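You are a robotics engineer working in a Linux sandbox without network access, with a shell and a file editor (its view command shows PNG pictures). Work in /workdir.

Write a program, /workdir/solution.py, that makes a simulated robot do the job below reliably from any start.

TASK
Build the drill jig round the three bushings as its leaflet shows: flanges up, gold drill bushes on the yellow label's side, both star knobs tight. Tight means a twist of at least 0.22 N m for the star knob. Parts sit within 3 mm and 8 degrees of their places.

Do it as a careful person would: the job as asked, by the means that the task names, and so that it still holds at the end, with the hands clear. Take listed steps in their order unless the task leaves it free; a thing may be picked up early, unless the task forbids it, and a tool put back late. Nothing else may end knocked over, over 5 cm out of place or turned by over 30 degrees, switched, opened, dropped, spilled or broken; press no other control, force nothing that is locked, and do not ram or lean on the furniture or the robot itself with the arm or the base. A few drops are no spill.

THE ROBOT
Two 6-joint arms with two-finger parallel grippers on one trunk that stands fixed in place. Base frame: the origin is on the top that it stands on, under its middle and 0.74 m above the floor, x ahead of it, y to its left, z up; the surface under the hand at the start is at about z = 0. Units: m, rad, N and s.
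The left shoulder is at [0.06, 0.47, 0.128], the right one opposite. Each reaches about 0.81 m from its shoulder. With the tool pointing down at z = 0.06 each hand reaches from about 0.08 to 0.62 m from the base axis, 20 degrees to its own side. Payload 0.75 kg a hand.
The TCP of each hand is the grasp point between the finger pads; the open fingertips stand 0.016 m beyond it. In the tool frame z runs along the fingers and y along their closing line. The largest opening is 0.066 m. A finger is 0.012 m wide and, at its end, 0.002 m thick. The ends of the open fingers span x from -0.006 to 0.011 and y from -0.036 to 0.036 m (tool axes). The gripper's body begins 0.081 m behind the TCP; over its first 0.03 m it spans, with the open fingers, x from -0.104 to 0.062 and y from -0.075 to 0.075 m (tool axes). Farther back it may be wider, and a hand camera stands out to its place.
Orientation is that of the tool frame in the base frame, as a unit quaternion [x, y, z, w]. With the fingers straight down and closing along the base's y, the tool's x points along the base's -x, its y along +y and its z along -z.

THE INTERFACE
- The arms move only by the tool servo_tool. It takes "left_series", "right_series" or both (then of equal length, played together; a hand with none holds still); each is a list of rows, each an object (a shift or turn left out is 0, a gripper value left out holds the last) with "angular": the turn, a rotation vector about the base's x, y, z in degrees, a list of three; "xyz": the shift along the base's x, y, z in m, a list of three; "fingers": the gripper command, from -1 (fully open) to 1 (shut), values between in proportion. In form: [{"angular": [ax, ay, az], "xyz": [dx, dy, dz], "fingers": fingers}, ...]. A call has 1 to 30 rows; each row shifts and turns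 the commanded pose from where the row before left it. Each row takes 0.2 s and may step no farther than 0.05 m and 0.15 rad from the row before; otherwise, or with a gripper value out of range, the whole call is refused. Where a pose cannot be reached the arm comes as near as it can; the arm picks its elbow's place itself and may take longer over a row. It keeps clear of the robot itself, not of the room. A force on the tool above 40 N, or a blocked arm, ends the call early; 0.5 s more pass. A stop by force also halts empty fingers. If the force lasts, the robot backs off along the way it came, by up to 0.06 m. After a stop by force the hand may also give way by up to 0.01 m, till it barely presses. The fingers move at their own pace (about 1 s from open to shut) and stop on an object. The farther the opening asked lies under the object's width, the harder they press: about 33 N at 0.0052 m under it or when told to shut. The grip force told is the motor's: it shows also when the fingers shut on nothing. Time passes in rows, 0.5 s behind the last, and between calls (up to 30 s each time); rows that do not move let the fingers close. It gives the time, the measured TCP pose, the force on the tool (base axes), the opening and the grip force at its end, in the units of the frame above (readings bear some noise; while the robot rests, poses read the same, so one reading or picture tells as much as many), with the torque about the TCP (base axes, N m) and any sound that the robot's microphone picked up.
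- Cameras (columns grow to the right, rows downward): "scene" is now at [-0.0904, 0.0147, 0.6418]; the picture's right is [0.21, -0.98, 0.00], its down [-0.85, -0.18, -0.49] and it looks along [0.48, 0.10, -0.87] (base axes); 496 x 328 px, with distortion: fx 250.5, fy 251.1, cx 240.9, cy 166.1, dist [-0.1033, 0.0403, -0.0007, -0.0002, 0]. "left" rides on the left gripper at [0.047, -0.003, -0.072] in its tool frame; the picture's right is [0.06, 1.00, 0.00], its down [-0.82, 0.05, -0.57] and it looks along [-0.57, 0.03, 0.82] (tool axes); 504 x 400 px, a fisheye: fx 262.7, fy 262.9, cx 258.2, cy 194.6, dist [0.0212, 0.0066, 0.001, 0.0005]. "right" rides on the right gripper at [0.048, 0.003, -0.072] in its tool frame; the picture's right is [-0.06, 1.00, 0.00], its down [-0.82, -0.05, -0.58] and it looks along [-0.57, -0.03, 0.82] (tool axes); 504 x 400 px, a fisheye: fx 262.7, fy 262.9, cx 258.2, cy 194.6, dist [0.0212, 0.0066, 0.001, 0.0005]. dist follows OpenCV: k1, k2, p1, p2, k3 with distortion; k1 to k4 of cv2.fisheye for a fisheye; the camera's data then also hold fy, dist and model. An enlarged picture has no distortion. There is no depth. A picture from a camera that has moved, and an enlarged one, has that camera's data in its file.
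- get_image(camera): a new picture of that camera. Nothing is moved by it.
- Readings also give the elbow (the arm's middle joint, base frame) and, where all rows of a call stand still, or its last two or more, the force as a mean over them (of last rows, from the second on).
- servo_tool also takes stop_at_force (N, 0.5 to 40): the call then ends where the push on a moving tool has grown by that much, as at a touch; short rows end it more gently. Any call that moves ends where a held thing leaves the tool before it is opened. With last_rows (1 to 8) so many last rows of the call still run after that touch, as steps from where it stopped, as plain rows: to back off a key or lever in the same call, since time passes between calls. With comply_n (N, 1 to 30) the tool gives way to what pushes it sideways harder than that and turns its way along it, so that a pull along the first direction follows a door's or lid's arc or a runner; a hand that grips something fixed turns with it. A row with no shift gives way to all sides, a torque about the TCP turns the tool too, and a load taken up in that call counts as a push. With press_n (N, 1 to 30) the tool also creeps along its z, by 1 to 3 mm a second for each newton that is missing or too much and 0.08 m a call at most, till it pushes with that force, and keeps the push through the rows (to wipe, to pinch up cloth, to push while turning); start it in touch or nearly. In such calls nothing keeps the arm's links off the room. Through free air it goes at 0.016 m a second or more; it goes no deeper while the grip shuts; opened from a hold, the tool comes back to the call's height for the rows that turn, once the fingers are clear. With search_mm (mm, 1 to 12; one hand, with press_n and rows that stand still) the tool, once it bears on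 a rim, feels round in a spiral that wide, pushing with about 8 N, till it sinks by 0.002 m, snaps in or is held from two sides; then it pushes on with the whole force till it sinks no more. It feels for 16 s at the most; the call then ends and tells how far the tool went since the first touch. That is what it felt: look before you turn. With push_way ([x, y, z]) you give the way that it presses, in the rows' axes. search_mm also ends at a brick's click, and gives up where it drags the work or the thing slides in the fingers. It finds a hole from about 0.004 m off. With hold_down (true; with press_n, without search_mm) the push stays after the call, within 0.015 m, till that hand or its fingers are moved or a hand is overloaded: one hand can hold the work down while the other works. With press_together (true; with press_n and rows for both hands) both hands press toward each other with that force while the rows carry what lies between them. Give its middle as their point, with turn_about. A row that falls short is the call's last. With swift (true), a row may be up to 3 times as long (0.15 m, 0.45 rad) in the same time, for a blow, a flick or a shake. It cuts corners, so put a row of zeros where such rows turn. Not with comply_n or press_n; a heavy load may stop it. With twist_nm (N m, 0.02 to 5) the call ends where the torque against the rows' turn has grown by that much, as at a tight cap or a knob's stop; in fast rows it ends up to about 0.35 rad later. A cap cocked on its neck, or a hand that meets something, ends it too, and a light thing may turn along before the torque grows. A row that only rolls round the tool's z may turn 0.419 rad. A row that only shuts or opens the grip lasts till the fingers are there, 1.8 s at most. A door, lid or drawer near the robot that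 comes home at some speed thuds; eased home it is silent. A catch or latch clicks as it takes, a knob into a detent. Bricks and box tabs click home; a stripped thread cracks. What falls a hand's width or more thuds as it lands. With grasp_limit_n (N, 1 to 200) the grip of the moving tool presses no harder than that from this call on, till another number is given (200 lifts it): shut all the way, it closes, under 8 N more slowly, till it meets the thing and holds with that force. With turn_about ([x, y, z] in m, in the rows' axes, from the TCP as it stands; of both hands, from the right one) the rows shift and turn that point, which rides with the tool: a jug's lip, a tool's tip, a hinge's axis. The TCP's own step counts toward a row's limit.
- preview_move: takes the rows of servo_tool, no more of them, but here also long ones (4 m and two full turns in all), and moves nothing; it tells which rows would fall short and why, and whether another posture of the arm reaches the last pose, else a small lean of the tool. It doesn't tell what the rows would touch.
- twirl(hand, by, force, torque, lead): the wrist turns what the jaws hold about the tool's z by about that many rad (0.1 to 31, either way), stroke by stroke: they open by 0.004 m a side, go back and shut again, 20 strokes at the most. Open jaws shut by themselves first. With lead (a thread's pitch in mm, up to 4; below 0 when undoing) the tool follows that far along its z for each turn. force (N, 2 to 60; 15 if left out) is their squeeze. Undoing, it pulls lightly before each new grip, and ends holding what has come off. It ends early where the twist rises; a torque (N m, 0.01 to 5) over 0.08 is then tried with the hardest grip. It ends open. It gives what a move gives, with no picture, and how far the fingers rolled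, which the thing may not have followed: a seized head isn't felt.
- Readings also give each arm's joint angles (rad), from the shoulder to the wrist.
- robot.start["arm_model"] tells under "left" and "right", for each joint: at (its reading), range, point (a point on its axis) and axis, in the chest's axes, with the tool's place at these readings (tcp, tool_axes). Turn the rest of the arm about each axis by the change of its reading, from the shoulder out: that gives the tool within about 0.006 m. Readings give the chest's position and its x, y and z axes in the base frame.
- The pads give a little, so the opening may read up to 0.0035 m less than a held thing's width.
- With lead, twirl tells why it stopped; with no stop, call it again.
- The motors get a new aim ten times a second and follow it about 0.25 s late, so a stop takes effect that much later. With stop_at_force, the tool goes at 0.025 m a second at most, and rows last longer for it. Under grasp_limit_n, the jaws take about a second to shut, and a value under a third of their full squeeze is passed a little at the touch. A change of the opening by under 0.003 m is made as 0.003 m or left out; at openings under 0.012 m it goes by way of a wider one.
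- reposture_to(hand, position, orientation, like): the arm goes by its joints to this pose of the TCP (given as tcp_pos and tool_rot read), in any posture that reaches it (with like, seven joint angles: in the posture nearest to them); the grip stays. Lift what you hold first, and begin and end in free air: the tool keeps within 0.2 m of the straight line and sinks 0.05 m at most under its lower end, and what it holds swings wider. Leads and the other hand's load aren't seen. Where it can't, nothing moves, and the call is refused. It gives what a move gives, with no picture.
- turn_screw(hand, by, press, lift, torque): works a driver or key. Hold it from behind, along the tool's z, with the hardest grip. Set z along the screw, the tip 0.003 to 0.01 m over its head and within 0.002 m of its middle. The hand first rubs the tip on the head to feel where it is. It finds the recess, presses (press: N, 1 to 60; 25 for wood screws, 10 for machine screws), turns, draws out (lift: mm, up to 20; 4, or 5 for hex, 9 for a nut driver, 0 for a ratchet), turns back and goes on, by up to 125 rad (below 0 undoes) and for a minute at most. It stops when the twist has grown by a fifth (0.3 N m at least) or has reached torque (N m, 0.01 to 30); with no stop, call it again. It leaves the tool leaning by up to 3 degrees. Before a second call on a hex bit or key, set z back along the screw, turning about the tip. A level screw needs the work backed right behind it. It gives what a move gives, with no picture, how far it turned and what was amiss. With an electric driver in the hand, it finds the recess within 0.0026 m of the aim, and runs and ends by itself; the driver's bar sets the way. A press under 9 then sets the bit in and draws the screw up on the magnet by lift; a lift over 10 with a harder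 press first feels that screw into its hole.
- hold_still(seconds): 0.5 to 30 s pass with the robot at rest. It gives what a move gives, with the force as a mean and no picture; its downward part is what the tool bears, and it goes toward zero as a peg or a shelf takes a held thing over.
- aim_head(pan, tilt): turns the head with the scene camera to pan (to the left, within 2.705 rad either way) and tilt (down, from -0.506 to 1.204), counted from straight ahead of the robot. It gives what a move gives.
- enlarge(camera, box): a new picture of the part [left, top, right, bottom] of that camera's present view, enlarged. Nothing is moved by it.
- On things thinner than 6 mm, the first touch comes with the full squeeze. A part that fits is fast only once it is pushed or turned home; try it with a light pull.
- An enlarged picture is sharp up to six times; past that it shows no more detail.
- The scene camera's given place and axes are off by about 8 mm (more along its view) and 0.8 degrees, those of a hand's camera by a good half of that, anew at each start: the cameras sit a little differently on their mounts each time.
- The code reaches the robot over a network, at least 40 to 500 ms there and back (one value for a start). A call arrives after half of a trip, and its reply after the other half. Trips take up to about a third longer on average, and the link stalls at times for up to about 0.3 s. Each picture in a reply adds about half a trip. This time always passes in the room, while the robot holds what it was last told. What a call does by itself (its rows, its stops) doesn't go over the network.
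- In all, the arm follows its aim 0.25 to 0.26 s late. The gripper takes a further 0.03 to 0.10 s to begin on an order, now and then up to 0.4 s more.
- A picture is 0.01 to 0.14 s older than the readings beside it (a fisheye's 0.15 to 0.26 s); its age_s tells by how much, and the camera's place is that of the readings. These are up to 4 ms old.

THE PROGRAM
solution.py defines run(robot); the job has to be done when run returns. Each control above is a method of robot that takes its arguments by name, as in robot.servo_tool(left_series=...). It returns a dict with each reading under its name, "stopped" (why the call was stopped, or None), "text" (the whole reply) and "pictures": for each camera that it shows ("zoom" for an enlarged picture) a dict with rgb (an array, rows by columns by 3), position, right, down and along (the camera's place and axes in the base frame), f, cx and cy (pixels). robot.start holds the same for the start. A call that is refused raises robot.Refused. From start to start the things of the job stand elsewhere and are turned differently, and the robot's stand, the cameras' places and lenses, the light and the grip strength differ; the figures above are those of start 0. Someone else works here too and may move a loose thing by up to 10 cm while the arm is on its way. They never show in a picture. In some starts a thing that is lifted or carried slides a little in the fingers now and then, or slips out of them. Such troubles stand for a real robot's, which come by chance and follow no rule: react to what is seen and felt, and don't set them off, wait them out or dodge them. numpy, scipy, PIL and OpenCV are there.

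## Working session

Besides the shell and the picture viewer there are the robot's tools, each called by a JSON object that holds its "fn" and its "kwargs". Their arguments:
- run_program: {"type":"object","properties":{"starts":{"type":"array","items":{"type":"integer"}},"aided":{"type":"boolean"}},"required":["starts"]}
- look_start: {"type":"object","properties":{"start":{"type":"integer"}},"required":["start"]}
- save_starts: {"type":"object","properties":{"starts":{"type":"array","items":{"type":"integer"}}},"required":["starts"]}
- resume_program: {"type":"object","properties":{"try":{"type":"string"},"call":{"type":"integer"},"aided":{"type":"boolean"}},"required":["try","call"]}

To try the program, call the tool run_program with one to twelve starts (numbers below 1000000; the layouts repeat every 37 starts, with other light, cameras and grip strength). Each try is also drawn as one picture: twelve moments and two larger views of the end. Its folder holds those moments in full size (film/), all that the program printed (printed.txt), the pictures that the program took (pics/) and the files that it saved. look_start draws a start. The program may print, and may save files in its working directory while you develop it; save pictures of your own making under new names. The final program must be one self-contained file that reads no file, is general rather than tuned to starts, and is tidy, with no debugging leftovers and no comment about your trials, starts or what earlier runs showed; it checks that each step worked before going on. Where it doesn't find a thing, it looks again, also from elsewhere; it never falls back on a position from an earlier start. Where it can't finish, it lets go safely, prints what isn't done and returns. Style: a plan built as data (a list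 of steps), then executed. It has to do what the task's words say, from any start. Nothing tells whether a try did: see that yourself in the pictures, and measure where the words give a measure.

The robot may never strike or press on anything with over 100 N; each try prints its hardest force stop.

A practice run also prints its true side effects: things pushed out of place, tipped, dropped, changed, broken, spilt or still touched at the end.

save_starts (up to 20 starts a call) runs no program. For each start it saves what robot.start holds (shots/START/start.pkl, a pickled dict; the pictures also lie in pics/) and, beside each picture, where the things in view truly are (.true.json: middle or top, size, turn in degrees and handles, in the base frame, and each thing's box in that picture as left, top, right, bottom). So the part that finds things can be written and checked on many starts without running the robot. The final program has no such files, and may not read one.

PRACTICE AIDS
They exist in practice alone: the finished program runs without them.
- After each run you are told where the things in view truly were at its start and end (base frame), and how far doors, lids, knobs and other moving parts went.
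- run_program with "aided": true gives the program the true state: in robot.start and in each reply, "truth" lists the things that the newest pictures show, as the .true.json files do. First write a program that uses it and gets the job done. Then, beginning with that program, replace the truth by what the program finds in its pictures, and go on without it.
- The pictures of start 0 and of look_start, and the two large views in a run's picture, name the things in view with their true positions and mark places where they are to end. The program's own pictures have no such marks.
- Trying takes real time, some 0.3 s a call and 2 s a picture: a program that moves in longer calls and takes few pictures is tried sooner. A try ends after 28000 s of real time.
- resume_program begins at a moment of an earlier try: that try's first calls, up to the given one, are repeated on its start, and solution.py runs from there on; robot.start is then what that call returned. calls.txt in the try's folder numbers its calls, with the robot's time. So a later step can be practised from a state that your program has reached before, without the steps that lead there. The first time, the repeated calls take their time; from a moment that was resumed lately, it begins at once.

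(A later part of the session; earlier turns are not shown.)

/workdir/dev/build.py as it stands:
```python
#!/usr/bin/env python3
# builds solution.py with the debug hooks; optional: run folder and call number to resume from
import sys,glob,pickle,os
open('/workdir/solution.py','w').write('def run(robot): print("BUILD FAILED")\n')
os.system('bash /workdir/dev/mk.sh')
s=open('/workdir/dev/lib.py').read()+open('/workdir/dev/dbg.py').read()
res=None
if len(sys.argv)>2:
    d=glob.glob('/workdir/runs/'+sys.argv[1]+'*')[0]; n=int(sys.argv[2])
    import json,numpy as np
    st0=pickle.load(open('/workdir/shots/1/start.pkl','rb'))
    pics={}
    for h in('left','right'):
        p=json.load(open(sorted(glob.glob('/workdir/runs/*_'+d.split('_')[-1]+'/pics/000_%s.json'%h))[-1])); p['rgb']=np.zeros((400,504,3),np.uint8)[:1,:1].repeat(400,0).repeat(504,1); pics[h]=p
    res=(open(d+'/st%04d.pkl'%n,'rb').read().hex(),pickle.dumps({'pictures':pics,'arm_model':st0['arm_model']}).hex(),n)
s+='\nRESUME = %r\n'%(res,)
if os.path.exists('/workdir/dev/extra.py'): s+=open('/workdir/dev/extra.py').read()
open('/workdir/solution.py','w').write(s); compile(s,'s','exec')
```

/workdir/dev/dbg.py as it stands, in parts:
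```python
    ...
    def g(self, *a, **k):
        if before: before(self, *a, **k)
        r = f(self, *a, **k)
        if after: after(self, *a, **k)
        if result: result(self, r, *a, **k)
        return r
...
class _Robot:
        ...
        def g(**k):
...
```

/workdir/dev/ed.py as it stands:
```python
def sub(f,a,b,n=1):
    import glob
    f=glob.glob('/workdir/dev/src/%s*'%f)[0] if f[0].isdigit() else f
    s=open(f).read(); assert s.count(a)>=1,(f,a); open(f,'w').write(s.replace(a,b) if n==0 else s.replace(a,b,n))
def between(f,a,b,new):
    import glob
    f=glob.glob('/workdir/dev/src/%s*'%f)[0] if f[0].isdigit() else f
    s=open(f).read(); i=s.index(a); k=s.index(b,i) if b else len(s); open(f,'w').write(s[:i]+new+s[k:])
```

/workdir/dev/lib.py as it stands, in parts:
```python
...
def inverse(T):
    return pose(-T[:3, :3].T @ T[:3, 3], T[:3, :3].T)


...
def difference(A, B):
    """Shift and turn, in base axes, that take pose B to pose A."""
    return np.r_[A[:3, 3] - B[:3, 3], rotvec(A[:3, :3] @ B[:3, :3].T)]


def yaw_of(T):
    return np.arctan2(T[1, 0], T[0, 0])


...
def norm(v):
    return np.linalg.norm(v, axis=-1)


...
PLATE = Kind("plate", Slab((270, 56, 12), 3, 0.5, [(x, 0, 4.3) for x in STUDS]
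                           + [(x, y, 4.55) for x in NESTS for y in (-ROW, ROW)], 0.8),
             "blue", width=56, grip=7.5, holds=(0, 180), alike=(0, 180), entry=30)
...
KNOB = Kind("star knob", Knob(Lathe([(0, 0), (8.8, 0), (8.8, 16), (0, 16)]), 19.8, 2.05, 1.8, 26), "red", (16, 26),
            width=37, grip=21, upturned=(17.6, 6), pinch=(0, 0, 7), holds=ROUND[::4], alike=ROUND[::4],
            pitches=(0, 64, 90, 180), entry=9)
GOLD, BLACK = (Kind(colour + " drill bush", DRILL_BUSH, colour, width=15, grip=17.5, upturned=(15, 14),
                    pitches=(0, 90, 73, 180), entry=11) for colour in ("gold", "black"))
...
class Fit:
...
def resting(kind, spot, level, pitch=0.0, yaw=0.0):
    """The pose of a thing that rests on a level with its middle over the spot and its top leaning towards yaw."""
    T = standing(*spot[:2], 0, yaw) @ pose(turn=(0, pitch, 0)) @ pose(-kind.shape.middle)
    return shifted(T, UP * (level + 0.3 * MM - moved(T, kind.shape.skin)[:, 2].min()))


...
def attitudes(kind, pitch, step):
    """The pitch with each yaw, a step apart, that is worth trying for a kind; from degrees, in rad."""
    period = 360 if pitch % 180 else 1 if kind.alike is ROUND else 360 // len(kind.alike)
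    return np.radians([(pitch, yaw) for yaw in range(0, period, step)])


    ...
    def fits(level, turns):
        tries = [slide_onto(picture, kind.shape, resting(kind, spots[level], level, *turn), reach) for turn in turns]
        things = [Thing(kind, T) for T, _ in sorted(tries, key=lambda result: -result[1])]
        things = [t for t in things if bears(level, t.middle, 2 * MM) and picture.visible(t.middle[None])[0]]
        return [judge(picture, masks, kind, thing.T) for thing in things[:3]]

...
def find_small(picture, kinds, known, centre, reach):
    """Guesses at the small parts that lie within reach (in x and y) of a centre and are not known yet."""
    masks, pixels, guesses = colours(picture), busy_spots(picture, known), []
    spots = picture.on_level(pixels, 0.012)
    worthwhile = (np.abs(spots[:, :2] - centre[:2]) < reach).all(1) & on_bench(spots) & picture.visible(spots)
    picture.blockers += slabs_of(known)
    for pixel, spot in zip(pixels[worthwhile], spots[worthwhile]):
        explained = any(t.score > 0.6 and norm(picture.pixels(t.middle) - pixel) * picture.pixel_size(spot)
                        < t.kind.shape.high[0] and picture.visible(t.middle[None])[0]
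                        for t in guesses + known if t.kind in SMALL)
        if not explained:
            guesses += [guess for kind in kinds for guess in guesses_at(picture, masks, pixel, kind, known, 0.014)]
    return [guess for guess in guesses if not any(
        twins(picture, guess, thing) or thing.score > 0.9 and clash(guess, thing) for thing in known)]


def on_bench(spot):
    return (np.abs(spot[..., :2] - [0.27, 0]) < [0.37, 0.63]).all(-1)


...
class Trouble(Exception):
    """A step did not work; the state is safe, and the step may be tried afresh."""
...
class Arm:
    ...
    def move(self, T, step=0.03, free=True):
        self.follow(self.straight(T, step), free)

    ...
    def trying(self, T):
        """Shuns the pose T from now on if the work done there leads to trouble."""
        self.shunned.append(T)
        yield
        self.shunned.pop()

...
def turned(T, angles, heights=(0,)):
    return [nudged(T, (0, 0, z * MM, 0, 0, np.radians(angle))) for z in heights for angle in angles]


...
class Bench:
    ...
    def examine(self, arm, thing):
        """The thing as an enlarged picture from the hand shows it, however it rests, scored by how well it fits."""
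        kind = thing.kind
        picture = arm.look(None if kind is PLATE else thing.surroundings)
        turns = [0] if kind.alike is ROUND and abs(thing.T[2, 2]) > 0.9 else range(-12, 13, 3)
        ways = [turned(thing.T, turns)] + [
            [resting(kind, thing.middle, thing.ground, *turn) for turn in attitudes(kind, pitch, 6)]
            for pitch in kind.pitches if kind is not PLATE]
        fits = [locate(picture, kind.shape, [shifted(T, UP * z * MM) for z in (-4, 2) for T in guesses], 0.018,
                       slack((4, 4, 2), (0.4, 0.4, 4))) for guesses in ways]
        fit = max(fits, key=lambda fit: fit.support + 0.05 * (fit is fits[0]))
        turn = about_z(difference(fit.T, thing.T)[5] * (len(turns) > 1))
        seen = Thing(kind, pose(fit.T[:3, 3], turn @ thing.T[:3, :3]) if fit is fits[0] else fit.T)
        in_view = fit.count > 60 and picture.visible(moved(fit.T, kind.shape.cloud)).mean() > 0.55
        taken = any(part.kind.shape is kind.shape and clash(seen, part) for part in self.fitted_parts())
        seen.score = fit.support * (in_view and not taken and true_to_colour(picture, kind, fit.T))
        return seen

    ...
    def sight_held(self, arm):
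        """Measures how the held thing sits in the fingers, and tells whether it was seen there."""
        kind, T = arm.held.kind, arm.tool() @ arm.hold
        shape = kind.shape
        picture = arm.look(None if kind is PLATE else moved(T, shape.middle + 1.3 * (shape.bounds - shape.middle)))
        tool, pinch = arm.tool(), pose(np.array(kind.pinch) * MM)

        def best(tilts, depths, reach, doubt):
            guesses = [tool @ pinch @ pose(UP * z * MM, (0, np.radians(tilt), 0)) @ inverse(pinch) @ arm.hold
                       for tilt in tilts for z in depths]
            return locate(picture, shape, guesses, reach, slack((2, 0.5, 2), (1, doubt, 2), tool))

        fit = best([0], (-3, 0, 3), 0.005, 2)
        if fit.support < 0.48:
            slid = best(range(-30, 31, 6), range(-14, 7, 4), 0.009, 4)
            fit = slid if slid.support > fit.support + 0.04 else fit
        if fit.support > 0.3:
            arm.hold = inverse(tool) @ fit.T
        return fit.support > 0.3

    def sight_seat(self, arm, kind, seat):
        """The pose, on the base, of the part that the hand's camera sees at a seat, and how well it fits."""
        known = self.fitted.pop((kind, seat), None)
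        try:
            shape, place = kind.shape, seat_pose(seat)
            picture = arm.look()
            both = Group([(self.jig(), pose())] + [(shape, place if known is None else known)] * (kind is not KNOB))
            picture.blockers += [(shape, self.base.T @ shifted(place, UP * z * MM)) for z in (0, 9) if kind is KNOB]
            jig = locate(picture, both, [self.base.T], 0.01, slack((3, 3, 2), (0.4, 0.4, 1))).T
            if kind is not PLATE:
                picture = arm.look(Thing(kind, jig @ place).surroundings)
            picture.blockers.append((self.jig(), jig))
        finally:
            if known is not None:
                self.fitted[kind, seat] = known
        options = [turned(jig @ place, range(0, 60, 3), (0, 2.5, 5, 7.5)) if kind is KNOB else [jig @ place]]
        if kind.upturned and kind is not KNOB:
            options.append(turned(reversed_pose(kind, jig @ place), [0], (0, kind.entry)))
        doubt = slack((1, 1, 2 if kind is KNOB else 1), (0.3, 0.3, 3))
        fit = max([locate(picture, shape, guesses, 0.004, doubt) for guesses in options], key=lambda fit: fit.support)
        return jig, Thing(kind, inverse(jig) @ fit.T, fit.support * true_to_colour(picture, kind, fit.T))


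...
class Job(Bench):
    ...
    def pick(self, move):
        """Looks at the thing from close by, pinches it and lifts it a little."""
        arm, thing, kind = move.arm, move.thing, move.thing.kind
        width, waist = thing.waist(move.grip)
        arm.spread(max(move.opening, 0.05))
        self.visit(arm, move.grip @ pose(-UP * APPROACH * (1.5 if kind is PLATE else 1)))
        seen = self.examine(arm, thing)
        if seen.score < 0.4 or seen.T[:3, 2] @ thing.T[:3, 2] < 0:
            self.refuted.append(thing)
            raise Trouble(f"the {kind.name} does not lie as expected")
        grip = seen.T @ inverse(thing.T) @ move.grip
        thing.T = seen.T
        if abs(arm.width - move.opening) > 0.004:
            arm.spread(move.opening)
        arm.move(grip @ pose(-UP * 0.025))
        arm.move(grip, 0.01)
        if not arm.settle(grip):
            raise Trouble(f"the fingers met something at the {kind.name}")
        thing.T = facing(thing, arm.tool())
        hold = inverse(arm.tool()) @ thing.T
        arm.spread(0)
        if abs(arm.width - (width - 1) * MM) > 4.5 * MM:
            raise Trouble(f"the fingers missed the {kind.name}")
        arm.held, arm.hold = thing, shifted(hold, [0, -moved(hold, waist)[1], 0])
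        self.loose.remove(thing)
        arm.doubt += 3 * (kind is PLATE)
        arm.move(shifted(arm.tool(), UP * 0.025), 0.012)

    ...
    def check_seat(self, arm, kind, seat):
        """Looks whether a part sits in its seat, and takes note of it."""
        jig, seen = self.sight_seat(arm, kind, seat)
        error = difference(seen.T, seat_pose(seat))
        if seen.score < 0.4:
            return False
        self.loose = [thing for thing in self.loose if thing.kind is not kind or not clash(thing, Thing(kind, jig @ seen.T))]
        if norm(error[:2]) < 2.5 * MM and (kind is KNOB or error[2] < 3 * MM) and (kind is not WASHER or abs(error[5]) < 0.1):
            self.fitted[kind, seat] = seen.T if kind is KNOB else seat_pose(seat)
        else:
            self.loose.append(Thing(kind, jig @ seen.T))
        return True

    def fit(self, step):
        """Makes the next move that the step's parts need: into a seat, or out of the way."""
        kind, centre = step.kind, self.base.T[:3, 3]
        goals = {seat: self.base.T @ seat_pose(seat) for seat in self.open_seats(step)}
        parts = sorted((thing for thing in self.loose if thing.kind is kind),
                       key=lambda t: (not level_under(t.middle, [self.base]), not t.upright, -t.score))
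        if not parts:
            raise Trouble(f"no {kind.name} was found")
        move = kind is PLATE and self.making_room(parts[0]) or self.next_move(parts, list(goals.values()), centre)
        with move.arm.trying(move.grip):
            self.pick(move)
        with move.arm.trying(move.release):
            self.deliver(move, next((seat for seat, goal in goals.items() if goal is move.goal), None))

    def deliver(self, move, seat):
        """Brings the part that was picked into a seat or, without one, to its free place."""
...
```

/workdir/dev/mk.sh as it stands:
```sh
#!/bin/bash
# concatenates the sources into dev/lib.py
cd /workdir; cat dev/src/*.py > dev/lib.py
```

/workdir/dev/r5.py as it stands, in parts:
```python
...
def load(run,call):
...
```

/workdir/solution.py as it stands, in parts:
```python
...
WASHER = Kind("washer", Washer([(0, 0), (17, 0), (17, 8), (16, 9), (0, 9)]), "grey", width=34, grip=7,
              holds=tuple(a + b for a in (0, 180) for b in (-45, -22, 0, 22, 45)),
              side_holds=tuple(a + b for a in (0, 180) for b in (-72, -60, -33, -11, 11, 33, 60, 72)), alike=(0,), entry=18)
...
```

```bash
cd /workdir/dev; cat > e.py <<'E'
from ed import *
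sub('60','''            [resting(kind, thing.middle, thing.ground, *turn) for turn in attitudes(kind, pitch, 6)]
            for pitch in kind.pitches if kind is not PLATE]''','''            [resting(kind, thing.middle, thing.ground, *turn) for turn in attitudes(kind, pitch, 6) + (0, yaw_of(thing.T))]
            for pitch in kind.pitches if kind is not PLATE]''')
sub('60','fit.support + 0.05 * (fit is fits[0])','fit.support + 0.02 * (fit is fits[0])')
sub('60','''        if fit.support > 0.3:
            arm.hold = inverse(tool) @ fit.T
        return fit.support > 0.3
''','''        seen = fit.support > (0.22 if kind is BLACK else 0.3)
        if seen:
            arm.hold = inverse(tool) @ fit.T
        return seen
''')
sub('60','''        options = [turned(jig @ place, range(0, 60, 3), (0, 2.5, 5, 7.5)) if kind is KNOB else [jig @ place]]
''','''        yaws = np.degrees(attitudes(kind, 0, 3)[:, 1])
        options = [turned(jig @ place, yaws, (0, 2.5, 5, 7.5) if kind is KNOB else (0,))]
''')
sub('60','''        """Looks at the thing from close by, pinches it and lifts it a little."""''','''        """Looks at the thing from close by and, if it rests as the move assumes, pinches it and lifts it a little."""''')
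sub('60','''        if seen.score < 0.4 or seen.T[:3, 2] @ thing.T[:3, 2] < 0:
            self.refuted.append(thing)
            raise Trouble(f"the {kind.name} does not lie as expected")
        grip = seen.T @ inverse(thing.T) @ move.grip
        thing.T = seen.T
''','''        if seen.score < 0.4:
            self.refuted.append(thing)
            raise Trouble(f"the {kind.name} is not where it was")
        grip = seen.T @ inverse(thing.T) @ move.grip
        thing.T = seen.T
        if norm(difference(grip, move.grip)[3:]) > 0.25:
            return
''')
sub('60','''        with move.arm.trying(move.release):
            self.deliver(move, next((seat for seat, goal in goals.items() if goal is move.goal), None))
''','''        if move.arm.held:
            with move.arm.trying(move.release):
                self.deliver(move, next((seat for seat, goal in goals.items() if goal is move.goal), None))
''')
sub('60','''        if seen.score < 0.4:
            return False
''','''        if seen.score < 0.35:
            return False
''')
sub('35','''    return [guess for guess in guesses if not any(
        twins''','''    return [guess for guess in guesses if on_bench(guess.middle) and not any(
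        twins''')
sub('35','[0.27, 0]) < [0.37, 0.63]','[0.28, 0]) < [0.36, 0.63]')
E
python3 e.py; grep -n "yaw_of" src/10*; grep -n "def slack\|def nudged" -A6 src/10*; python3 - <<'E'
import glob,json,pickle
import numpy as np
xs=[]
for f in glob.glob('/workdir/shots/*/pics/*scene*.true.json')+glob.glob('/workdir/shots/*/*scene*.true.json'):
    d=json.load(open(f)); d=d if isinstance(d,list) else d.get('things',d)
    for t in (d if isinstance(d,list) else d.values()):
        if isinstance(t,dict) and 'middle' in t and 'block' not in t.get('name',''): xs.append((*t['middle'][:2],t.get('name')))
a=np.array([x[:2] for x in xs]); print(len(a),a.min(0),a.max(0)); print(sorted(xs)[:8]); print(sorted(xs)[-5:])
E
```

```text
58:def yaw_of(T):
44:def nudged(T, change):
45-    """The pose after a shift and a turn about its own origin, both in base axes."""
46-    return pose(T[:3, 3] + change[:3], pose(turn=change[3:])[:3, :3] @ T[:3, :3])
47-
48-
49-def rotvec(matrix):
50-    return Rotation.from_matrix(matrix[:3, :3]).as_rotvec()Traceback (most recent call last):
  File "<stdin>", line 8, in <module>
    return umr_minimum(a, axis, None, out, keepdims, initial, where)
ValueError: zero-size array to reduction operation minimum which has no identity
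```

```bash
cd /workdir/dev; cat > e.py <<'E'
from ed import *
sub('60','''        yaws = np.degrees(attitudes(kind, 0, 3)[:, 1])
''','''        yaws = range(0, 360 // len(kind.alike), 3) if kind in (WASHER, KNOB) else [0]
''')
E
python3 e.py; cat > extra.py <<'E'
_r0 = _restore
def _restore(job, st):
    _r0(job, st); job.fitted.pop((WASHER, (115, 0, 72, -90)))
E
python3 build.py 050_start36 587; rm extra.py; tail -n 4 ../solution.py | cut -c1-100
```

```text
RESUME = ('80049537160000000000007d94288c0462617365944b008c166e756d70792e5f636f72652e6d756c746961727
_r0 = _restore
def _restore(job, st):
    _r0(job, st); job.fitted.pop((WASHER, (115, 0, 72, -90)))
```

{"fn": "resume_program", "kwargs": {"try": "050_start36", "call": 587}}

```text
start 36: the program ran to its end; ended at 1920 s after 411 calls; force stops 0; side effects: none; picture: runs/051_start36/film.png
truly, at the start (base frame, m): jig base middle [0.352, 0.009, 0.045], turned -87.0 degrees; locating spigot middle [0.549, -0.39, 0.022], turned -159.0 degrees; undrilled bushing middle [0.44, 0.332, 0.013], turned 10.0 degrees; gold drill bush middle [0.292, -0.444, 0.007], turned 161.0 degrees; black drill bush middle [0.458, -0.105, 0.011], turned -28.0 degrees; locating spigot middle [0.435, -0.234, 0.022], turned 1.0 degrees; undrilled bushing middle [0.089, -0.044, 0.013], turned -75.0 degrees; gold drill bush middle [0.299, -0.211, 0.011], turned -32.0 degrees; black drill bush middle [0.22, 0.026, 0.023], turned -144.0 degrees; locating spigot middle [0.468, -0.356, 0.022], turned -151.0 degrees; undrilled bushing middle [0.348, 0.253, 0.013], turned -28.0 degrees; gold drill bush middle [0.354, -0.189, 0.011], turned 149.0 degrees; black drill bush middle [0.15, -0.288, 0.011],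 turned -26.0 degrees; bush plate middle [0.239, -0.002, 0.006], turned -90.0 degrees; spacer pillar middle [0.272, 0.249, 0.018], turned 83.0 degrees; slotted washer middle [0.225, 0.192, 0.005], turned -100.0 degrees
truly, at the end (base frame, m): jig base middle [0.352, 0.009, 0.045], turned -87.0 degrees; gold drill bush middle [0.33, 0.07, 0.072], turned -8.0 degrees; black drill bush middle [0.373, -0.051, 0.072], turned -41.0 degrees; gold drill bush middle [0.333, 0.008, 0.072], turned -110.0 degrees; black drill bush middle [0.366, 0.072, 0.072], turned -141.0 degrees; undrilled bushing middle [0.352, 0.009, 0.047], turned -116.0 degrees; gold drill bush middle [0.337, -0.053, 0.072], turned 169.0 degrees; black drill bush middle [0.37, 0.011, 0.072], turned 22.0 degrees; bush plate middle [0.352, 0.009, 0.066], turned 93.0 degrees; spacer pillar middle [0.358, -0.106, 0.042], turned 40.0 degrees; slotted washer middle [0.346, 0.124, 0.077], turned -86.0 degrees; slotted washer middle [0.358, -0.105, 0.077], turned -88.0 degrees; star knob middle [0.345, 0.124, 0.094], turned -26.0 degrees; star knob middle [0.358, -0.106, 0.094], turned 95.0 degrees; bush block middle [0.303, -0.331, 0.011], turned -113.0 degrees; vee block middle [0.63, 0.42, 0.023], turned -80.0 degrees
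Trying again: no washer was found.
fitted 19 tight 2 real 1180 s
```

```bash
cd /workdir; ls shots | tr '\n' ' '; ls shots/1 shots/1/pics; head -c 900 shots/1/pics/*scene*true.json; ls runs/050_start36 | grep -v '^o[0-9]\|^st[0-9]'
```

```text
0 1 10 11 12 13 14 15 16 17 18 19 2 3 37 38 39 4 40 41 42 43 44 45 47 48 49 5 50 51 52 53 54 55 56 6 7 8 9 shots/1:
pics
start.pkl

shots/1/pics:
000_left.json
000_left.png
000_left.true.json
000_right.json
000_right.png
000_right.true.json
000_scene.json
000_scene.png
000_scene.true.json
{"time_s": 0.0, "things": [{"name": "jig base", "centre": [0.304, 0.077, 0.045], "size": [0.28, 0.08, 0.09], "yaw": 97.0, "tilt": 0, "foot_top_z": [0.0, 0.09], "box": [194, 111, 288, 145]}, {"name": "locating spigot", "centre": [0.001, -0.263, 0.022], "size": [0.024, 0.024, 0.044], "yaw": 162.0, "tilt": 0, "foot_top_z": [0.0, 0.044], "box": [348, 246, 362, 256]}, {"name": "undrilled bushing", "centre": [0.284, 0.268, 0.013], "size": [0.044, 0.044, 0.026], "yaw": -77.0, "tilt": 0, "foot_top_z": [0.0, 0.026], "box": [171, 117, 186, 131]}, {"name": "gold drill bush", "centre": [0.278, -0.244, 0.011], "size": [0.015, 0.015, 0.021], "yaw": -15.0, "tilt": 0, "foot_top_z": [0.0, 0.021], "box": [344, 150, 350, 157]}, {"name": "black drill bush", "centre": [0.233, -0.346, 0.007], "size": [0.015, 0.015, 0.021], "yaw": 105.0, "tilt": 90, "foot_top_z": [-0.001, 0.016], "box": [377, 170, 384, 178]}, calls.txt
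film
film.png
log.txt
looks.pkl
m.png
pics
printed.txt
solution.py
```

```bash
cd /workdir; python3 - <<'E'
import glob,json
import numpy as np
xs=[];out=[]
for f in sorted(glob.glob('shots/*/pics/000_scene.true.json'),key=lambda f:int(f.split('/')[1])):
    d=json.load(open(f))['things']; g={t['name']:t for t in d}
    if 'bush plate' in g and 'jig base' in g: out.append('%s:%d'%(f.split('/')[1],(g['bush plate']['yaw']-g['jig base']['yaw']+180)%360-180))
    xs+=[(*t['centre'][:2],t['name'],t['tilt']) for t in d if 'block' not in t['name']]
print(' '.join(out)); print(sorted(xs)[:6]); print(set((x[2],x[3]) for x in xs))
E
ls start0/pics; ls /workdir/*.png /workdir/dev/*.png 2>/dev/null | head -20
```

```text
0:-3 1:173 2:-2 3:-15 4:-14 5:0 6:0 7:-6 8:-13 9:7 10:4 11:-168 12:-20 13:5 14:-93 15:0 16:-4 17:-174 18:3 19:177 37:-3 38:173 39:-2 40:-15 41:-14 42:0 43:0 44:-6 45:-13 47:4 48:-168 49:-20 50:5 51:-93 52:0 53:-4 54:-174 55:3 56:177
[(-0.041, 0.188, 'undrilled bushing', 0), (-0.041, 0.188, 'undrilled bushing', 0), (-0.001, 0.301, 'undrilled bushing', 0), (-0.001, 0.301, 'undrilled bushing', 0), (0.001, -0.263, 'locating spigot', 0), (0.001, -0.263, 'locating spigot', 0)]
{('undrilled bushing', 0), ('locating spigot', 0), ('locating spigot', 90), ('jig base', 0), ('bush plate', 0), ('black drill bush', 0), ('black drill bush', 90), ('gold drill bush', 0), ('gold drill bush', 90), ('slotted washer', 0), ('spacer pillar', 0)}
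000_left.json
000_left.png
000_right.json
000_right.png
000_scene.json
000_scene.png
/workdir/dev/m.png
/workdir/m.png
/workdir/m1.png
```

```bash
cd /workdir/dev; cat src/10* src/20* src/45*; bash mk.sh; awk 'length>120{print FILENAME":"FNR": "length}' src/*; python3 -m pyflakes lib.py 2>&1 | head
```

```text
"""Builds the drill jig round the three bushings, step by step as its leaflet shows."""
import contextlib
import itertools
from dataclasses import dataclass, field
from functools import cached_property, lru_cache

import cv2
import numpy as np
from scipy.optimize import least_squares
from scipy.spatial import ConvexHull, cKDTree
from scipy.spatial.transform import Rotation

MM = 0.001
UP = np.array([0.0, 0.0, 1.0])


# ---------------------------------------------------------------- rigid motions (4 x 4 matrices)

def pose(place=(0, 0, 0), turn=(0, 0, 0)):
    """A rigid motion from a place and a rotation vector or matrix."""
    T = np.eye(4)
    turn = np.asarray(turn, float)
    T[:3, :3] = turn if turn.ndim == 2 else cv2.Rodrigues(turn)[0]
    T[:3, 3] = place
    return T


def standing(x, y, z=0.0, yaw=0.0):
    return pose((x, y, z), (0, 0, yaw))


def inverse(T):
    return pose(-T[:3, :3].T @ T[:3, 3], T[:3, :3].T)


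def moved(T, points):
    return np.asarray(points) @ T[:3, :3].T + T[:3, 3]


def shifted(T, shift):
    return pose(T[:3, 3] + shift, T[:3, :3])


def nudged(T, change):
    """The pose after a shift and a turn about its own origin, both in base axes."""
    return pose(T[:3, 3] + change[:3], pose(turn=change[3:])[:3, :3] @ T[:3, :3])


def rotvec(matrix):
    return Rotation.from_matrix(matrix[:3, :3]).as_rotvec()


def difference(A, B):
    """Shift and turn, in base axes, that take pose B to pose A."""
    return np.r_[A[:3, 3] - B[:3, 3], rotvec(A[:3, :3] @ B[:3, :3].T)]


def yaw_of(T):
    return np.arctan2(T[1, 0], T[0, 0])


def lean_of(T):
    return np.arccos(np.clip(T[2, 2], -1, 1))


def wrapped(angle, period=2 * np.pi):
    return (angle + period / 2) % period - period / 2


def unit(v):
    return v / np.maximum(np.linalg.norm(v, axis=-1, keepdims=True), 1e-12)


def norm(v):
    return np.linalg.norm(v, axis=-1)


def slopes(function, x, step=1e-6):
    """The Jacobian of a function at x."""
    at = function(x)
    return np.stack([(function(x + step * e) - at) / step for e in np.eye(len(x))], 1)


# ---------------------------------------------------------------- shapes

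def arc(radius, z, step, centre=(0, 0), span=(0, 2 * np.pi)):
    """Points and tangents along a level arc."""
    n = max(3, int(radius * (span[1] - span[0]) / step))
    a = span[0] + (np.arange(n) + 0.5) / n * (span[1] - span[0])
    return (np.c_[centre[0] + radius * np.cos(a), centre[1] + radius * np.sin(a), np.full(n, z)],
            np.c_[-np.sin(a), np.cos(a), np.zeros(n)])


def line(a, b, step):
    """Points and tangents along a straight edge."""
    a, b = np.asarray(a, float), np.asarray(b, float)
    n = max(1, int(norm(b - a) / step))
    return a + (np.arange(n)[:, None] + 0.5) / n * (b - a), np.tile(unit(b - a), (n, 1))


def joined(curves):
    return tuple(np.vstack([np.zeros((0, 3))] + [curve[k] for curve in curves]) for k in (0, 1))


def grid(*axes):
    return np.stack(np.meshgrid(*axes, indexing="ij"), -1).reshape(-1, len(axes))


class Shape:
    """A solid within the box low..high, with the methods inside(points) and edges(eye, step)."""

    @property
    def middle(self):
        return (self.low + self.high) / 2

    @cached_property
    def skin(self):
        """Points spread just under the surface."""
        cell = max(0.7 * MM, (self.high - self.low).max() / 50)
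        points = grid(*(np.linspace(a + 0.3 * MM, b - 0.3 * MM, int((b - a) / cell) + 2)
                        for a, b in zip(self.low, self.high)))
        points = points[self.inside(points)]
        return points[~self.inside(points[:, None] + cell * np.r_[np.eye(3), -np.eye(3)]).all(1)]

    @cached_property
    def cloud(self):
        """The skin, thinned out."""
        return self.skin[np.unique(np.round(self.skin / (3 * MM)), axis=0, return_index=True)[1]]

    @cached_property
    def bounds(self):
        return grid(*zip(self.low, self.high))

    def hides(self, points, eye):
        """Which of the points are hidden from the eye by this solid."""
        way = unit(eye - points) + 1e-9
        a, b = (self.low - points) / way, (self.high - points) / way
        enter = np.maximum(np.minimum(a, b).max(1), 0)
        leave = np.maximum(a, b).min(1)
        hidden = leave > enter
        part = np.linspace(0.1, 1, 40) ** 2
        along = enter[hidden, None] + (leave - enter)[hidden, None] * part
        hidden[hidden] = self.inside(points[hidden, None] + along[..., None] * way[hidden, None]).any(1)
        return hidden


class Lathe(Shape):
    """A solid of revolution about z, from its outline of (radius, height) in mm."""
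    CELL = 0.1 * MM

    def __init__(self, outline):
        self.outline = np.array(outline, float) * MM
        self.radius, self.height = self.outline.max(0)
        self.low = np.array([-self.radius, -self.radius, 0])
        self.high = np.array([self.radius, self.radius, self.height])
        cells = np.round(self.outline / self.CELL).astype(np.int32) + [0, 3]
        solid = cv2.fillPoly(np.zeros(cells.max(0)[::-1] + 4, np.uint8), [cells], 1)
        self.section = cv2.erode(solid, np.ones((5, 5))) > 0

    def inside(self, points):
        rows, columns = self.section.shape
        row = np.clip(points[..., 2] / self.CELL + 3.5, 0, rows - 1).astype(int)
        column = np.minimum(np.hypot(points[..., 0], points[..., 1]) / self.CELL + 0.5, columns - 1)
        return self.section[row, column.astype(int)]

    def edges(self, eye, step):
        curves = [arc(r, z, step) for r, z in self.outline if r > 0]
        distance, bearing = np.hypot(eye[0], eye[1]), np.arctan2(eye[1], eye[0])
        for (r0, z0), (r1, z1) in zip(self.outline, self.outline[1:]):
            if z1 - z0 > 3 * MM and r0 == r1 and distance > r0:
                for a in bearing + np.array([-1, 1]) * np.arccos(r0 / distance):
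                    x, y = r0 * np.cos(a), r0 * np.sin(a)
                    curves.append(line((x, y, z0), (x, y, z1), step))
        return joined(curves)


class Washer(Lathe):
    """A disc with a slot that opens towards +x."""
    SLOT = 4.6 * MM

    def in_slot(self, points, margin):
        return np.hypot(np.minimum(points[..., 0], 0), points[..., 1]) < self.SLOT + margin

    def inside(self, points):
        return super().inside(points) & ~self.in_slot(points, 0.2 * MM)

    def edges(self, eye, step):
        points, tangents = super().edges(eye, step)
        keep = ~self.in_slot(points, 0)
        curves = [(points[keep], tangents[keep])]
        mouth = np.sqrt(self.radius ** 2 - self.SLOT ** 2)
        for z in (0, self.height):
            curves.append(arc(self.SLOT, z, step, span=(np.pi / 2, 3 * np.pi / 2)))
            curves += [line((0, y, z), (mouth, y, z), step) for y in (-self.SLOT, self.SLOT)]
        curves += [line((mouth, y, 0), (mouth, y, self.height), step) for y in (-self.SLOT, self.SLOT)]
        return joined(curves)


class Knob(Shape):
    """A six-lobed star, with one lobe towards +x, on a round hub."""

    def __init__(self, hub, radius, wave, bevel, height):
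        self.hub, self.radius, self.wave = hub, radius * MM, wave * MM
        self.bevel, self.height = bevel * MM, height * MM
        self.low = np.array([-self.radius, -self.radius, 0])
        self.high = np.array([self.radius, self.radius, self.height])

    def rim(self, angle):
        return self.radius - self.wave * (1 - np.cos(6 * angle))

    def inside(self, points):
        x, y, z = np.moveaxis(points, -1, 0)
        gap = self.rim(np.arctan2(y, x)) - np.hypot(x, y)
        star = ((np.minimum(gap, self.height - z) > 0.2 * MM) & (z > self.hub.height + 0.2 * MM)
                & (gap + self.height - z > self.bevel + 0.3 * MM))
        return star | self.hub.inside(points)

    def edges(self, eye, step):
        a = np.linspace(0, 2 * np.pi, int(7 * self.radius / step), endpoint=False)
        curves = [self.hub.edges(eye, step)]
        for inset, z in ((0, self.hub.height), (0, self.height - self.bevel), (self.bevel, self.height)):
            r = self.rim(a) - inset
            points = np.c_[r * np.cos(a), r * np.sin(a), np.full(len(a), z)]
            curves.append((points, unit(np.roll(points, -1, 0) - np.roll(points, 1, 0))))
        return joined(curves)


class Slab(Shape):
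    """A flat bar along x with rounded corners, holes (x, y, radius) and a label; sizes in mm."""

    def __init__(self, size, corner, bevel, holes, chamfer, label=()):
        self.half = np.array(size[:2]) * MM / 2
        self.height, self.corner, self.bevel = size[2] * MM, corner * MM, bevel * MM
        self.holes, self.chamfer = np.array(holes) * MM, chamfer * MM
        self.label = [np.array([x * MM, y * MM, self.height]) for x, y in label]
        self.low, self.high = np.r_[-self.half, 0], np.r_[self.half, self.height]

    def inside(self, points):
        rim = norm(np.maximum(np.abs(points[..., :2]) - self.half + self.corner, 0)) - self.corner
        top = points[..., 2] - self.height
        return (np.maximum(rim, top) < -0.2 * MM) & (rim + top < -self.bevel - 0.3 * MM) & (points[..., 2] > 0)

    def edges(self, eye, step):
        (a, b), c, top, bevel = self.half, self.corner, self.height, self.bevel
        curves = [line(p, q, step) for p, q in zip(self.label, self.label[1:] + self.label[:1])]
        for s, (inset, z) in itertools.product((-1, 1), ((0, 2 * bevel), (0.75 * bevel, top - 0.25 * bevel))):
            curves.append(line((c - a, s * (b - inset), z), (a - c, s * (b - inset), z), 2 * step))
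            curves.append(line((s * (a - inset), c - b, z), (s * (a - inset), b - c, z), step))
        for x, y, r in self.holes:
            curves += [arc(r, top - self.chamfer, step / 1.5, (x, y)), arc(r + self.chamfer, top, step / 1.5, (x, y))]
        return joined(curves)


class Hull(Shape):
    """The convex solid round some corners, with a list of straight edges to look for; in mm."""

    def __init__(self, corners, lines=()):
        self.corners, self.lines = np.array(corners) * MM, np.array(lines) * MM
        self.low, self.high = self.corners.min(0), self.corners.max(0)
        self.faces = np.unique(ConvexHull(self.corners).equations.round(7), axis=0)

    def distance(self, points):
        """At least how far outside the points lie."""
        return (points @ self.faces[:, :3].T + self.faces[:, 3]).max(-1)

    def inside(self, points):
        return self.distance(points) < 0

    def hides(self, points, eye):
        here = points @ self.faces[:, :3].T + self.faces[:, 3] + 0.5 * MM
        there = self.faces[:, :3] @ eye + self.faces[:, 3] + 0.5 * MM
        crossing = here / np.where(here == there, 1e-12, here - there)
        enter = np.where(here > 0, np.where(there < 0, crossing, 2), 0).max(1)
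        return enter < np.where((here <= 0) & (there > 0), crossing, 1).min(1)

    def edges(self, eye, step):
        return joined([line(a, b, step) for a, b in self.lines])


class Group(Shape):
    """Several shapes, each with its pose in a common frame."""

    def __init__(self, members):
        self.members = [(shape, T, inverse(T)) for shape, T in members]
        corners = np.vstack([moved(T, shape.bounds) for shape, T in members])
        self.low, self.high = corners.min(0), corners.max(0)

    @cached_property
    def skin(self):
        return np.vstack([moved(T, shape.skin) for shape, T, _ in self.members])

    def hides(self, points, eye):
        return np.any([shape.hides(moved(back, points), moved(back, eye)) for shape, _, back in self.members], 0)

    def edges(self, eye, step):
        curves = [(shape.edges(moved(back, eye), step), T) for shape, T, back in self.members]
        return joined([(moved(T, points), tangents @ T[:3, :3].T) for (points, tangents), T in curves])


# ---------------------------------------------------------------- calibration

def fit_mount(arm, picture):
    """Finds how the camera sits on its hand from the open fingers in its picture."""
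    tool = arm.tool()
    picture.blockers = []
    across, doubt = range(-12, 13, 4), slack((3, 3, 3), (0.35, 0.35, 0.35))
    layers = [[shifted(tool, picture.T[:3, :3] @ shift * MM) for shift in grid(across, across, [depth])]
              for depth in range(-18, 19, 3)]
    fit = max((locate(picture, arm.fingers(), guesses, 0.003, doubt) for guesses in layers), key=lambda fit: fit.support)
    if fit.support > 0.85:
        arm.mount = inverse(fit.T) @ picture.T
    picture.T, picture.blockers = tool @ arm.mount, [(arm.fingers(), tool)]
    return fit.support > 0.85


@dataclass
class Sighting:
    """The base as a hand's camera saw it: its pose in the tool's frame, and the weights of its errors."""
    arm: Arm
    q: np.ndarray
    T: np.ndarray
    weights: np.ndarray


def sighting(arm, fit):
    doubt = np.linalg.inv(fit.information + np.eye(6)) + slack((0.6,) * 3, (0.15,) * 3)
    return Sighting(arm, arm.q, inverse(arm.tool()) @ fit.T, np.linalg.inv(np.linalg.cholesky(doubt)))


def varied(arm, poses, count, spare):
    """So many of the poses as differ most in the arm's joints, in an order that saves turning, and some spares."""
    if not poses:
        return []
    angles = np.array([arm.solve(tool) for tool in poses]) * [2, 2, 2, 2, 2, 0.7]
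    chosen = [np.argmin([abs(yaw_of(tool) % (2 * np.pi) - np.pi) + norm(tool[:2, 2]) for tool in poses])]
    while len(chosen) < count + spare:
        chosen.append(norm(angles[:, None] - angles[chosen]).min(1).argmax())
    return [poses[k] for k in chosen[:1] + sorted(chosen[1:count], key=lambda k: angles[k, 5]) + chosen[count:]]


def calibrate(arms, sightings, rough):
    """Finds the arms' joint errors, and the base's pose, with which all sightings agree."""
    def base_at(x):
        return standing(*rough[:2, 3] + x[-3:-1] * 0.015, 0, yaw_of(rough) + x[-1] * 0.02)

    def errors_at(x):
        return dict(zip(arms, x[:-3].reshape(len(arms), -1) * Arm.ERROR_SPREAD))

    def misfit(x):
        base, errors = base_at(x), errors_at(x)
        return np.concatenate([x] + [s.weights @ difference(s.arm.tool(s.q, errors[s.arm]) @ s.T, base)
                                     for s in sightings])

    x = least_squares(misfit, np.zeros(len(arms) * len(Arm.ERROR_SPREAD) + 3), loss="soft_l1", f_scale=2).x
    for arm, errors in errors_at(x).items():
        arm.errors = errors
    return base_at(x)


def scene_correction(picture, fit, base):
    """The motion that takes the scene camera from its told pose to where it sees the base in its true place."""
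    carry = np.eye(6)
    carry[:3, 3:] = np.cross(base[:3, 3] - picture.T[:3, 3], np.eye(3))
    doubt = carry @ slack((6, 6, 10), (0.6, 0.6, 0.6), picture.T) @ carry.T
    noise = np.linalg.inv(fit.information + np.eye(6)) + slack((1,) * 3, (0.2,) * 3)
    return base @ inverse(nudged(base, doubt @ np.linalg.solve(doubt + noise, difference(fit.T, base))))
src/25_parts.py:82: 121
src/25_parts.py:87: 123
src/25_parts.py:98: 124
src/30_vision.py:101: 122
src/30_vision.py:106: 121
src/45_calibration.py:12: 121
src/60_job.py:112: 123
src/60_job.py:128: 125
src/60_job.py:155: 123
src/60_job.py:186: 123
src/60_job.py:220: 125
src/60_job.py:225: 122
src/60_job.py:283: 128
src/60_job.py:484: 121
src/60_job.py:515: 125
src/60_job.py:516: 126
src/60_job.py:644: 159
src/60_job.py:654: 121
python3.13: No module named pyflakes
```

```bash
cd /workdir/dev; awk 'length>120{print FILENAME":"FNR":"$0}' src/* | sed 's/^src\///'; python3 - <<'E'
import ast,re,collections
s=open('lib.py').read(); t=ast.parse(s)
names=collections.Counter(re.findall(r'[A-Za-z_]\w*',s))
defs=set()
for n in ast.walk(t):
    if isinstance(n,(ast.FunctionDef,ast.ClassDef)): defs.add(n.name)
    if isinstance(n,ast.Name) and isinstance(n.ctx,ast.Store): defs.add(n.id)
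    if isinstance(n,ast.Attribute) and isinstance(n.ctx,ast.Store): defs.add(n.attr)
    if isinstance(n,ast.alias): defs.add(n.asname or n.name)
    if isinstance(n,ast.arg): defs.add(n.arg)
print([d for d in defs if names[d]<2])
for f in ast.walk(t):
    if isinstance(f,ast.FunctionDef):
        st={n.id for n in ast.walk(f) if isinstance(n,ast.Name) and isinstance(n.ctx,ast.Store)}|{a.arg for a in f.args.args}
        ld={n.id for n in ast.walk(f) if isinstance(n,ast.Name) and isinstance(n.ctx,ast.Load)}
        u=st-ld-{'_','self'}
        if u: print(f.name,u)
E
grep -n "field\b" lib.py | head -5
```

```text
25_parts.py:82:RACK = Kind("rack", Slab((150, 140, 22), 6, 1, [(x, y, 5.3) for x in (-50, 0, 50) for y in (-47.5, 0, 47.5)], 1), "wood")
25_parts.py:87:SPIGOT = Kind("spigot", Lathe([(0, 0), (4.9, 0), (6.1, 1.2), (6.1, 14), (11.5, 14), (12, 14.5), (12, 23.4), (11.45, 23.95),
25_parts.py:98:              side_holds=tuple(a + b for a in (0, 180) for b in (-72, -60, -33, -11, 11, 33, 60, 72)), alike=(0,), entry=18)
30_vision.py:101:        strip = sum(cv2.remap(self.light, np.float32(spots + k * side), None, cv2.INTER_CUBIC, None, cv2.BORDER_REPLICATE)
30_vision.py:106:        merit = (at >= before) * (at > after) * (contrast > 0.05) * np.minimum(contrast, 0.2) * np.exp(-(t / reach) ** 2)
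45_calibration.py:12:    fit = max((locate(picture, arm.fingers(), guesses, 0.003, doubt) for guesses in layers), key=lambda fit: fit.support)
60_job.py:112:        for yaw, lean, target, distance in itertools.product(np.radians(ROUND[::2]), (-0.35, 0, 0.25), targets, distances):
60_job.py:128:            return view[2] + 0.3 * norm(tool[:3, 3] - arm.tool()[:3, 3]) + (0 if away is None else unit(view[:2]) @ away[:2])
60_job.py:155:        fits = {LEAFLET: find_large(wide, LEAFLET, colours(wide)["blue"], (0.027, -0.103, 0.044), (np.pi / 2, -np.pi / 2)),
60_job.py:186:            [resting(kind, thing.middle, thing.ground, *turn) for turn in attitudes(kind, pitch, 6) + (0, yaw_of(thing.T))]
60_job.py:220:            missing = [kind for kind in wanted if sum(t.kind is kind and t.score >= SURE for t in self.loose) < wanted[kind]]
60_job.py:225:            guesses += self.search(target, missing, [thing for thing in self.things() if thing not in doubtful], doubtful)
60_job.py:283:            sharp = sharpened(self.robot, arm.side, picture, picture.on_level(picture.outline(self.jig(), fit.T)[1], 0), (1, 3))
60_job.py:484:        """Eases the plate onto both studs. It swivels between the pads and jams if it tilts, so its ends are watched."""
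60_job.py:515:        self.loose = [thing for thing in self.loose if thing.kind is not kind or not clash(thing, Thing(kind, jig @ seen.T))]
60_job.py:516:        if norm(error[:2]) < 2.5 * MM and (kind is KNOB or error[2] < 3 * MM) and (kind is not WASHER or abs(error[5]) < 0.1):
60_job.py:644:        if step.skill == "fit" and len([t for t in self.loose if t.kind is step.kind and not level_under(t.middle, [self.base])]) < len(self.open_seats(step)):
60_job.py:654:        """Works through the plan, starting afresh after each trouble, till it is done or a step has had its attempts."""
['wrapped', 'run']
edges {'eye'}
edges {'eye'}
4:from dataclasses import dataclass, field
500:    def edge_field(self, shrink):
507:            field = (slope * slope).sum(-1) / 32 ** 2
508:            power = np.abs(field).astype(np.float32)
510:            self.fields[shrink] = (field / (cv2.dilate(power, np.ones((3, 3))) + floor)).astype(np.complex64)
```

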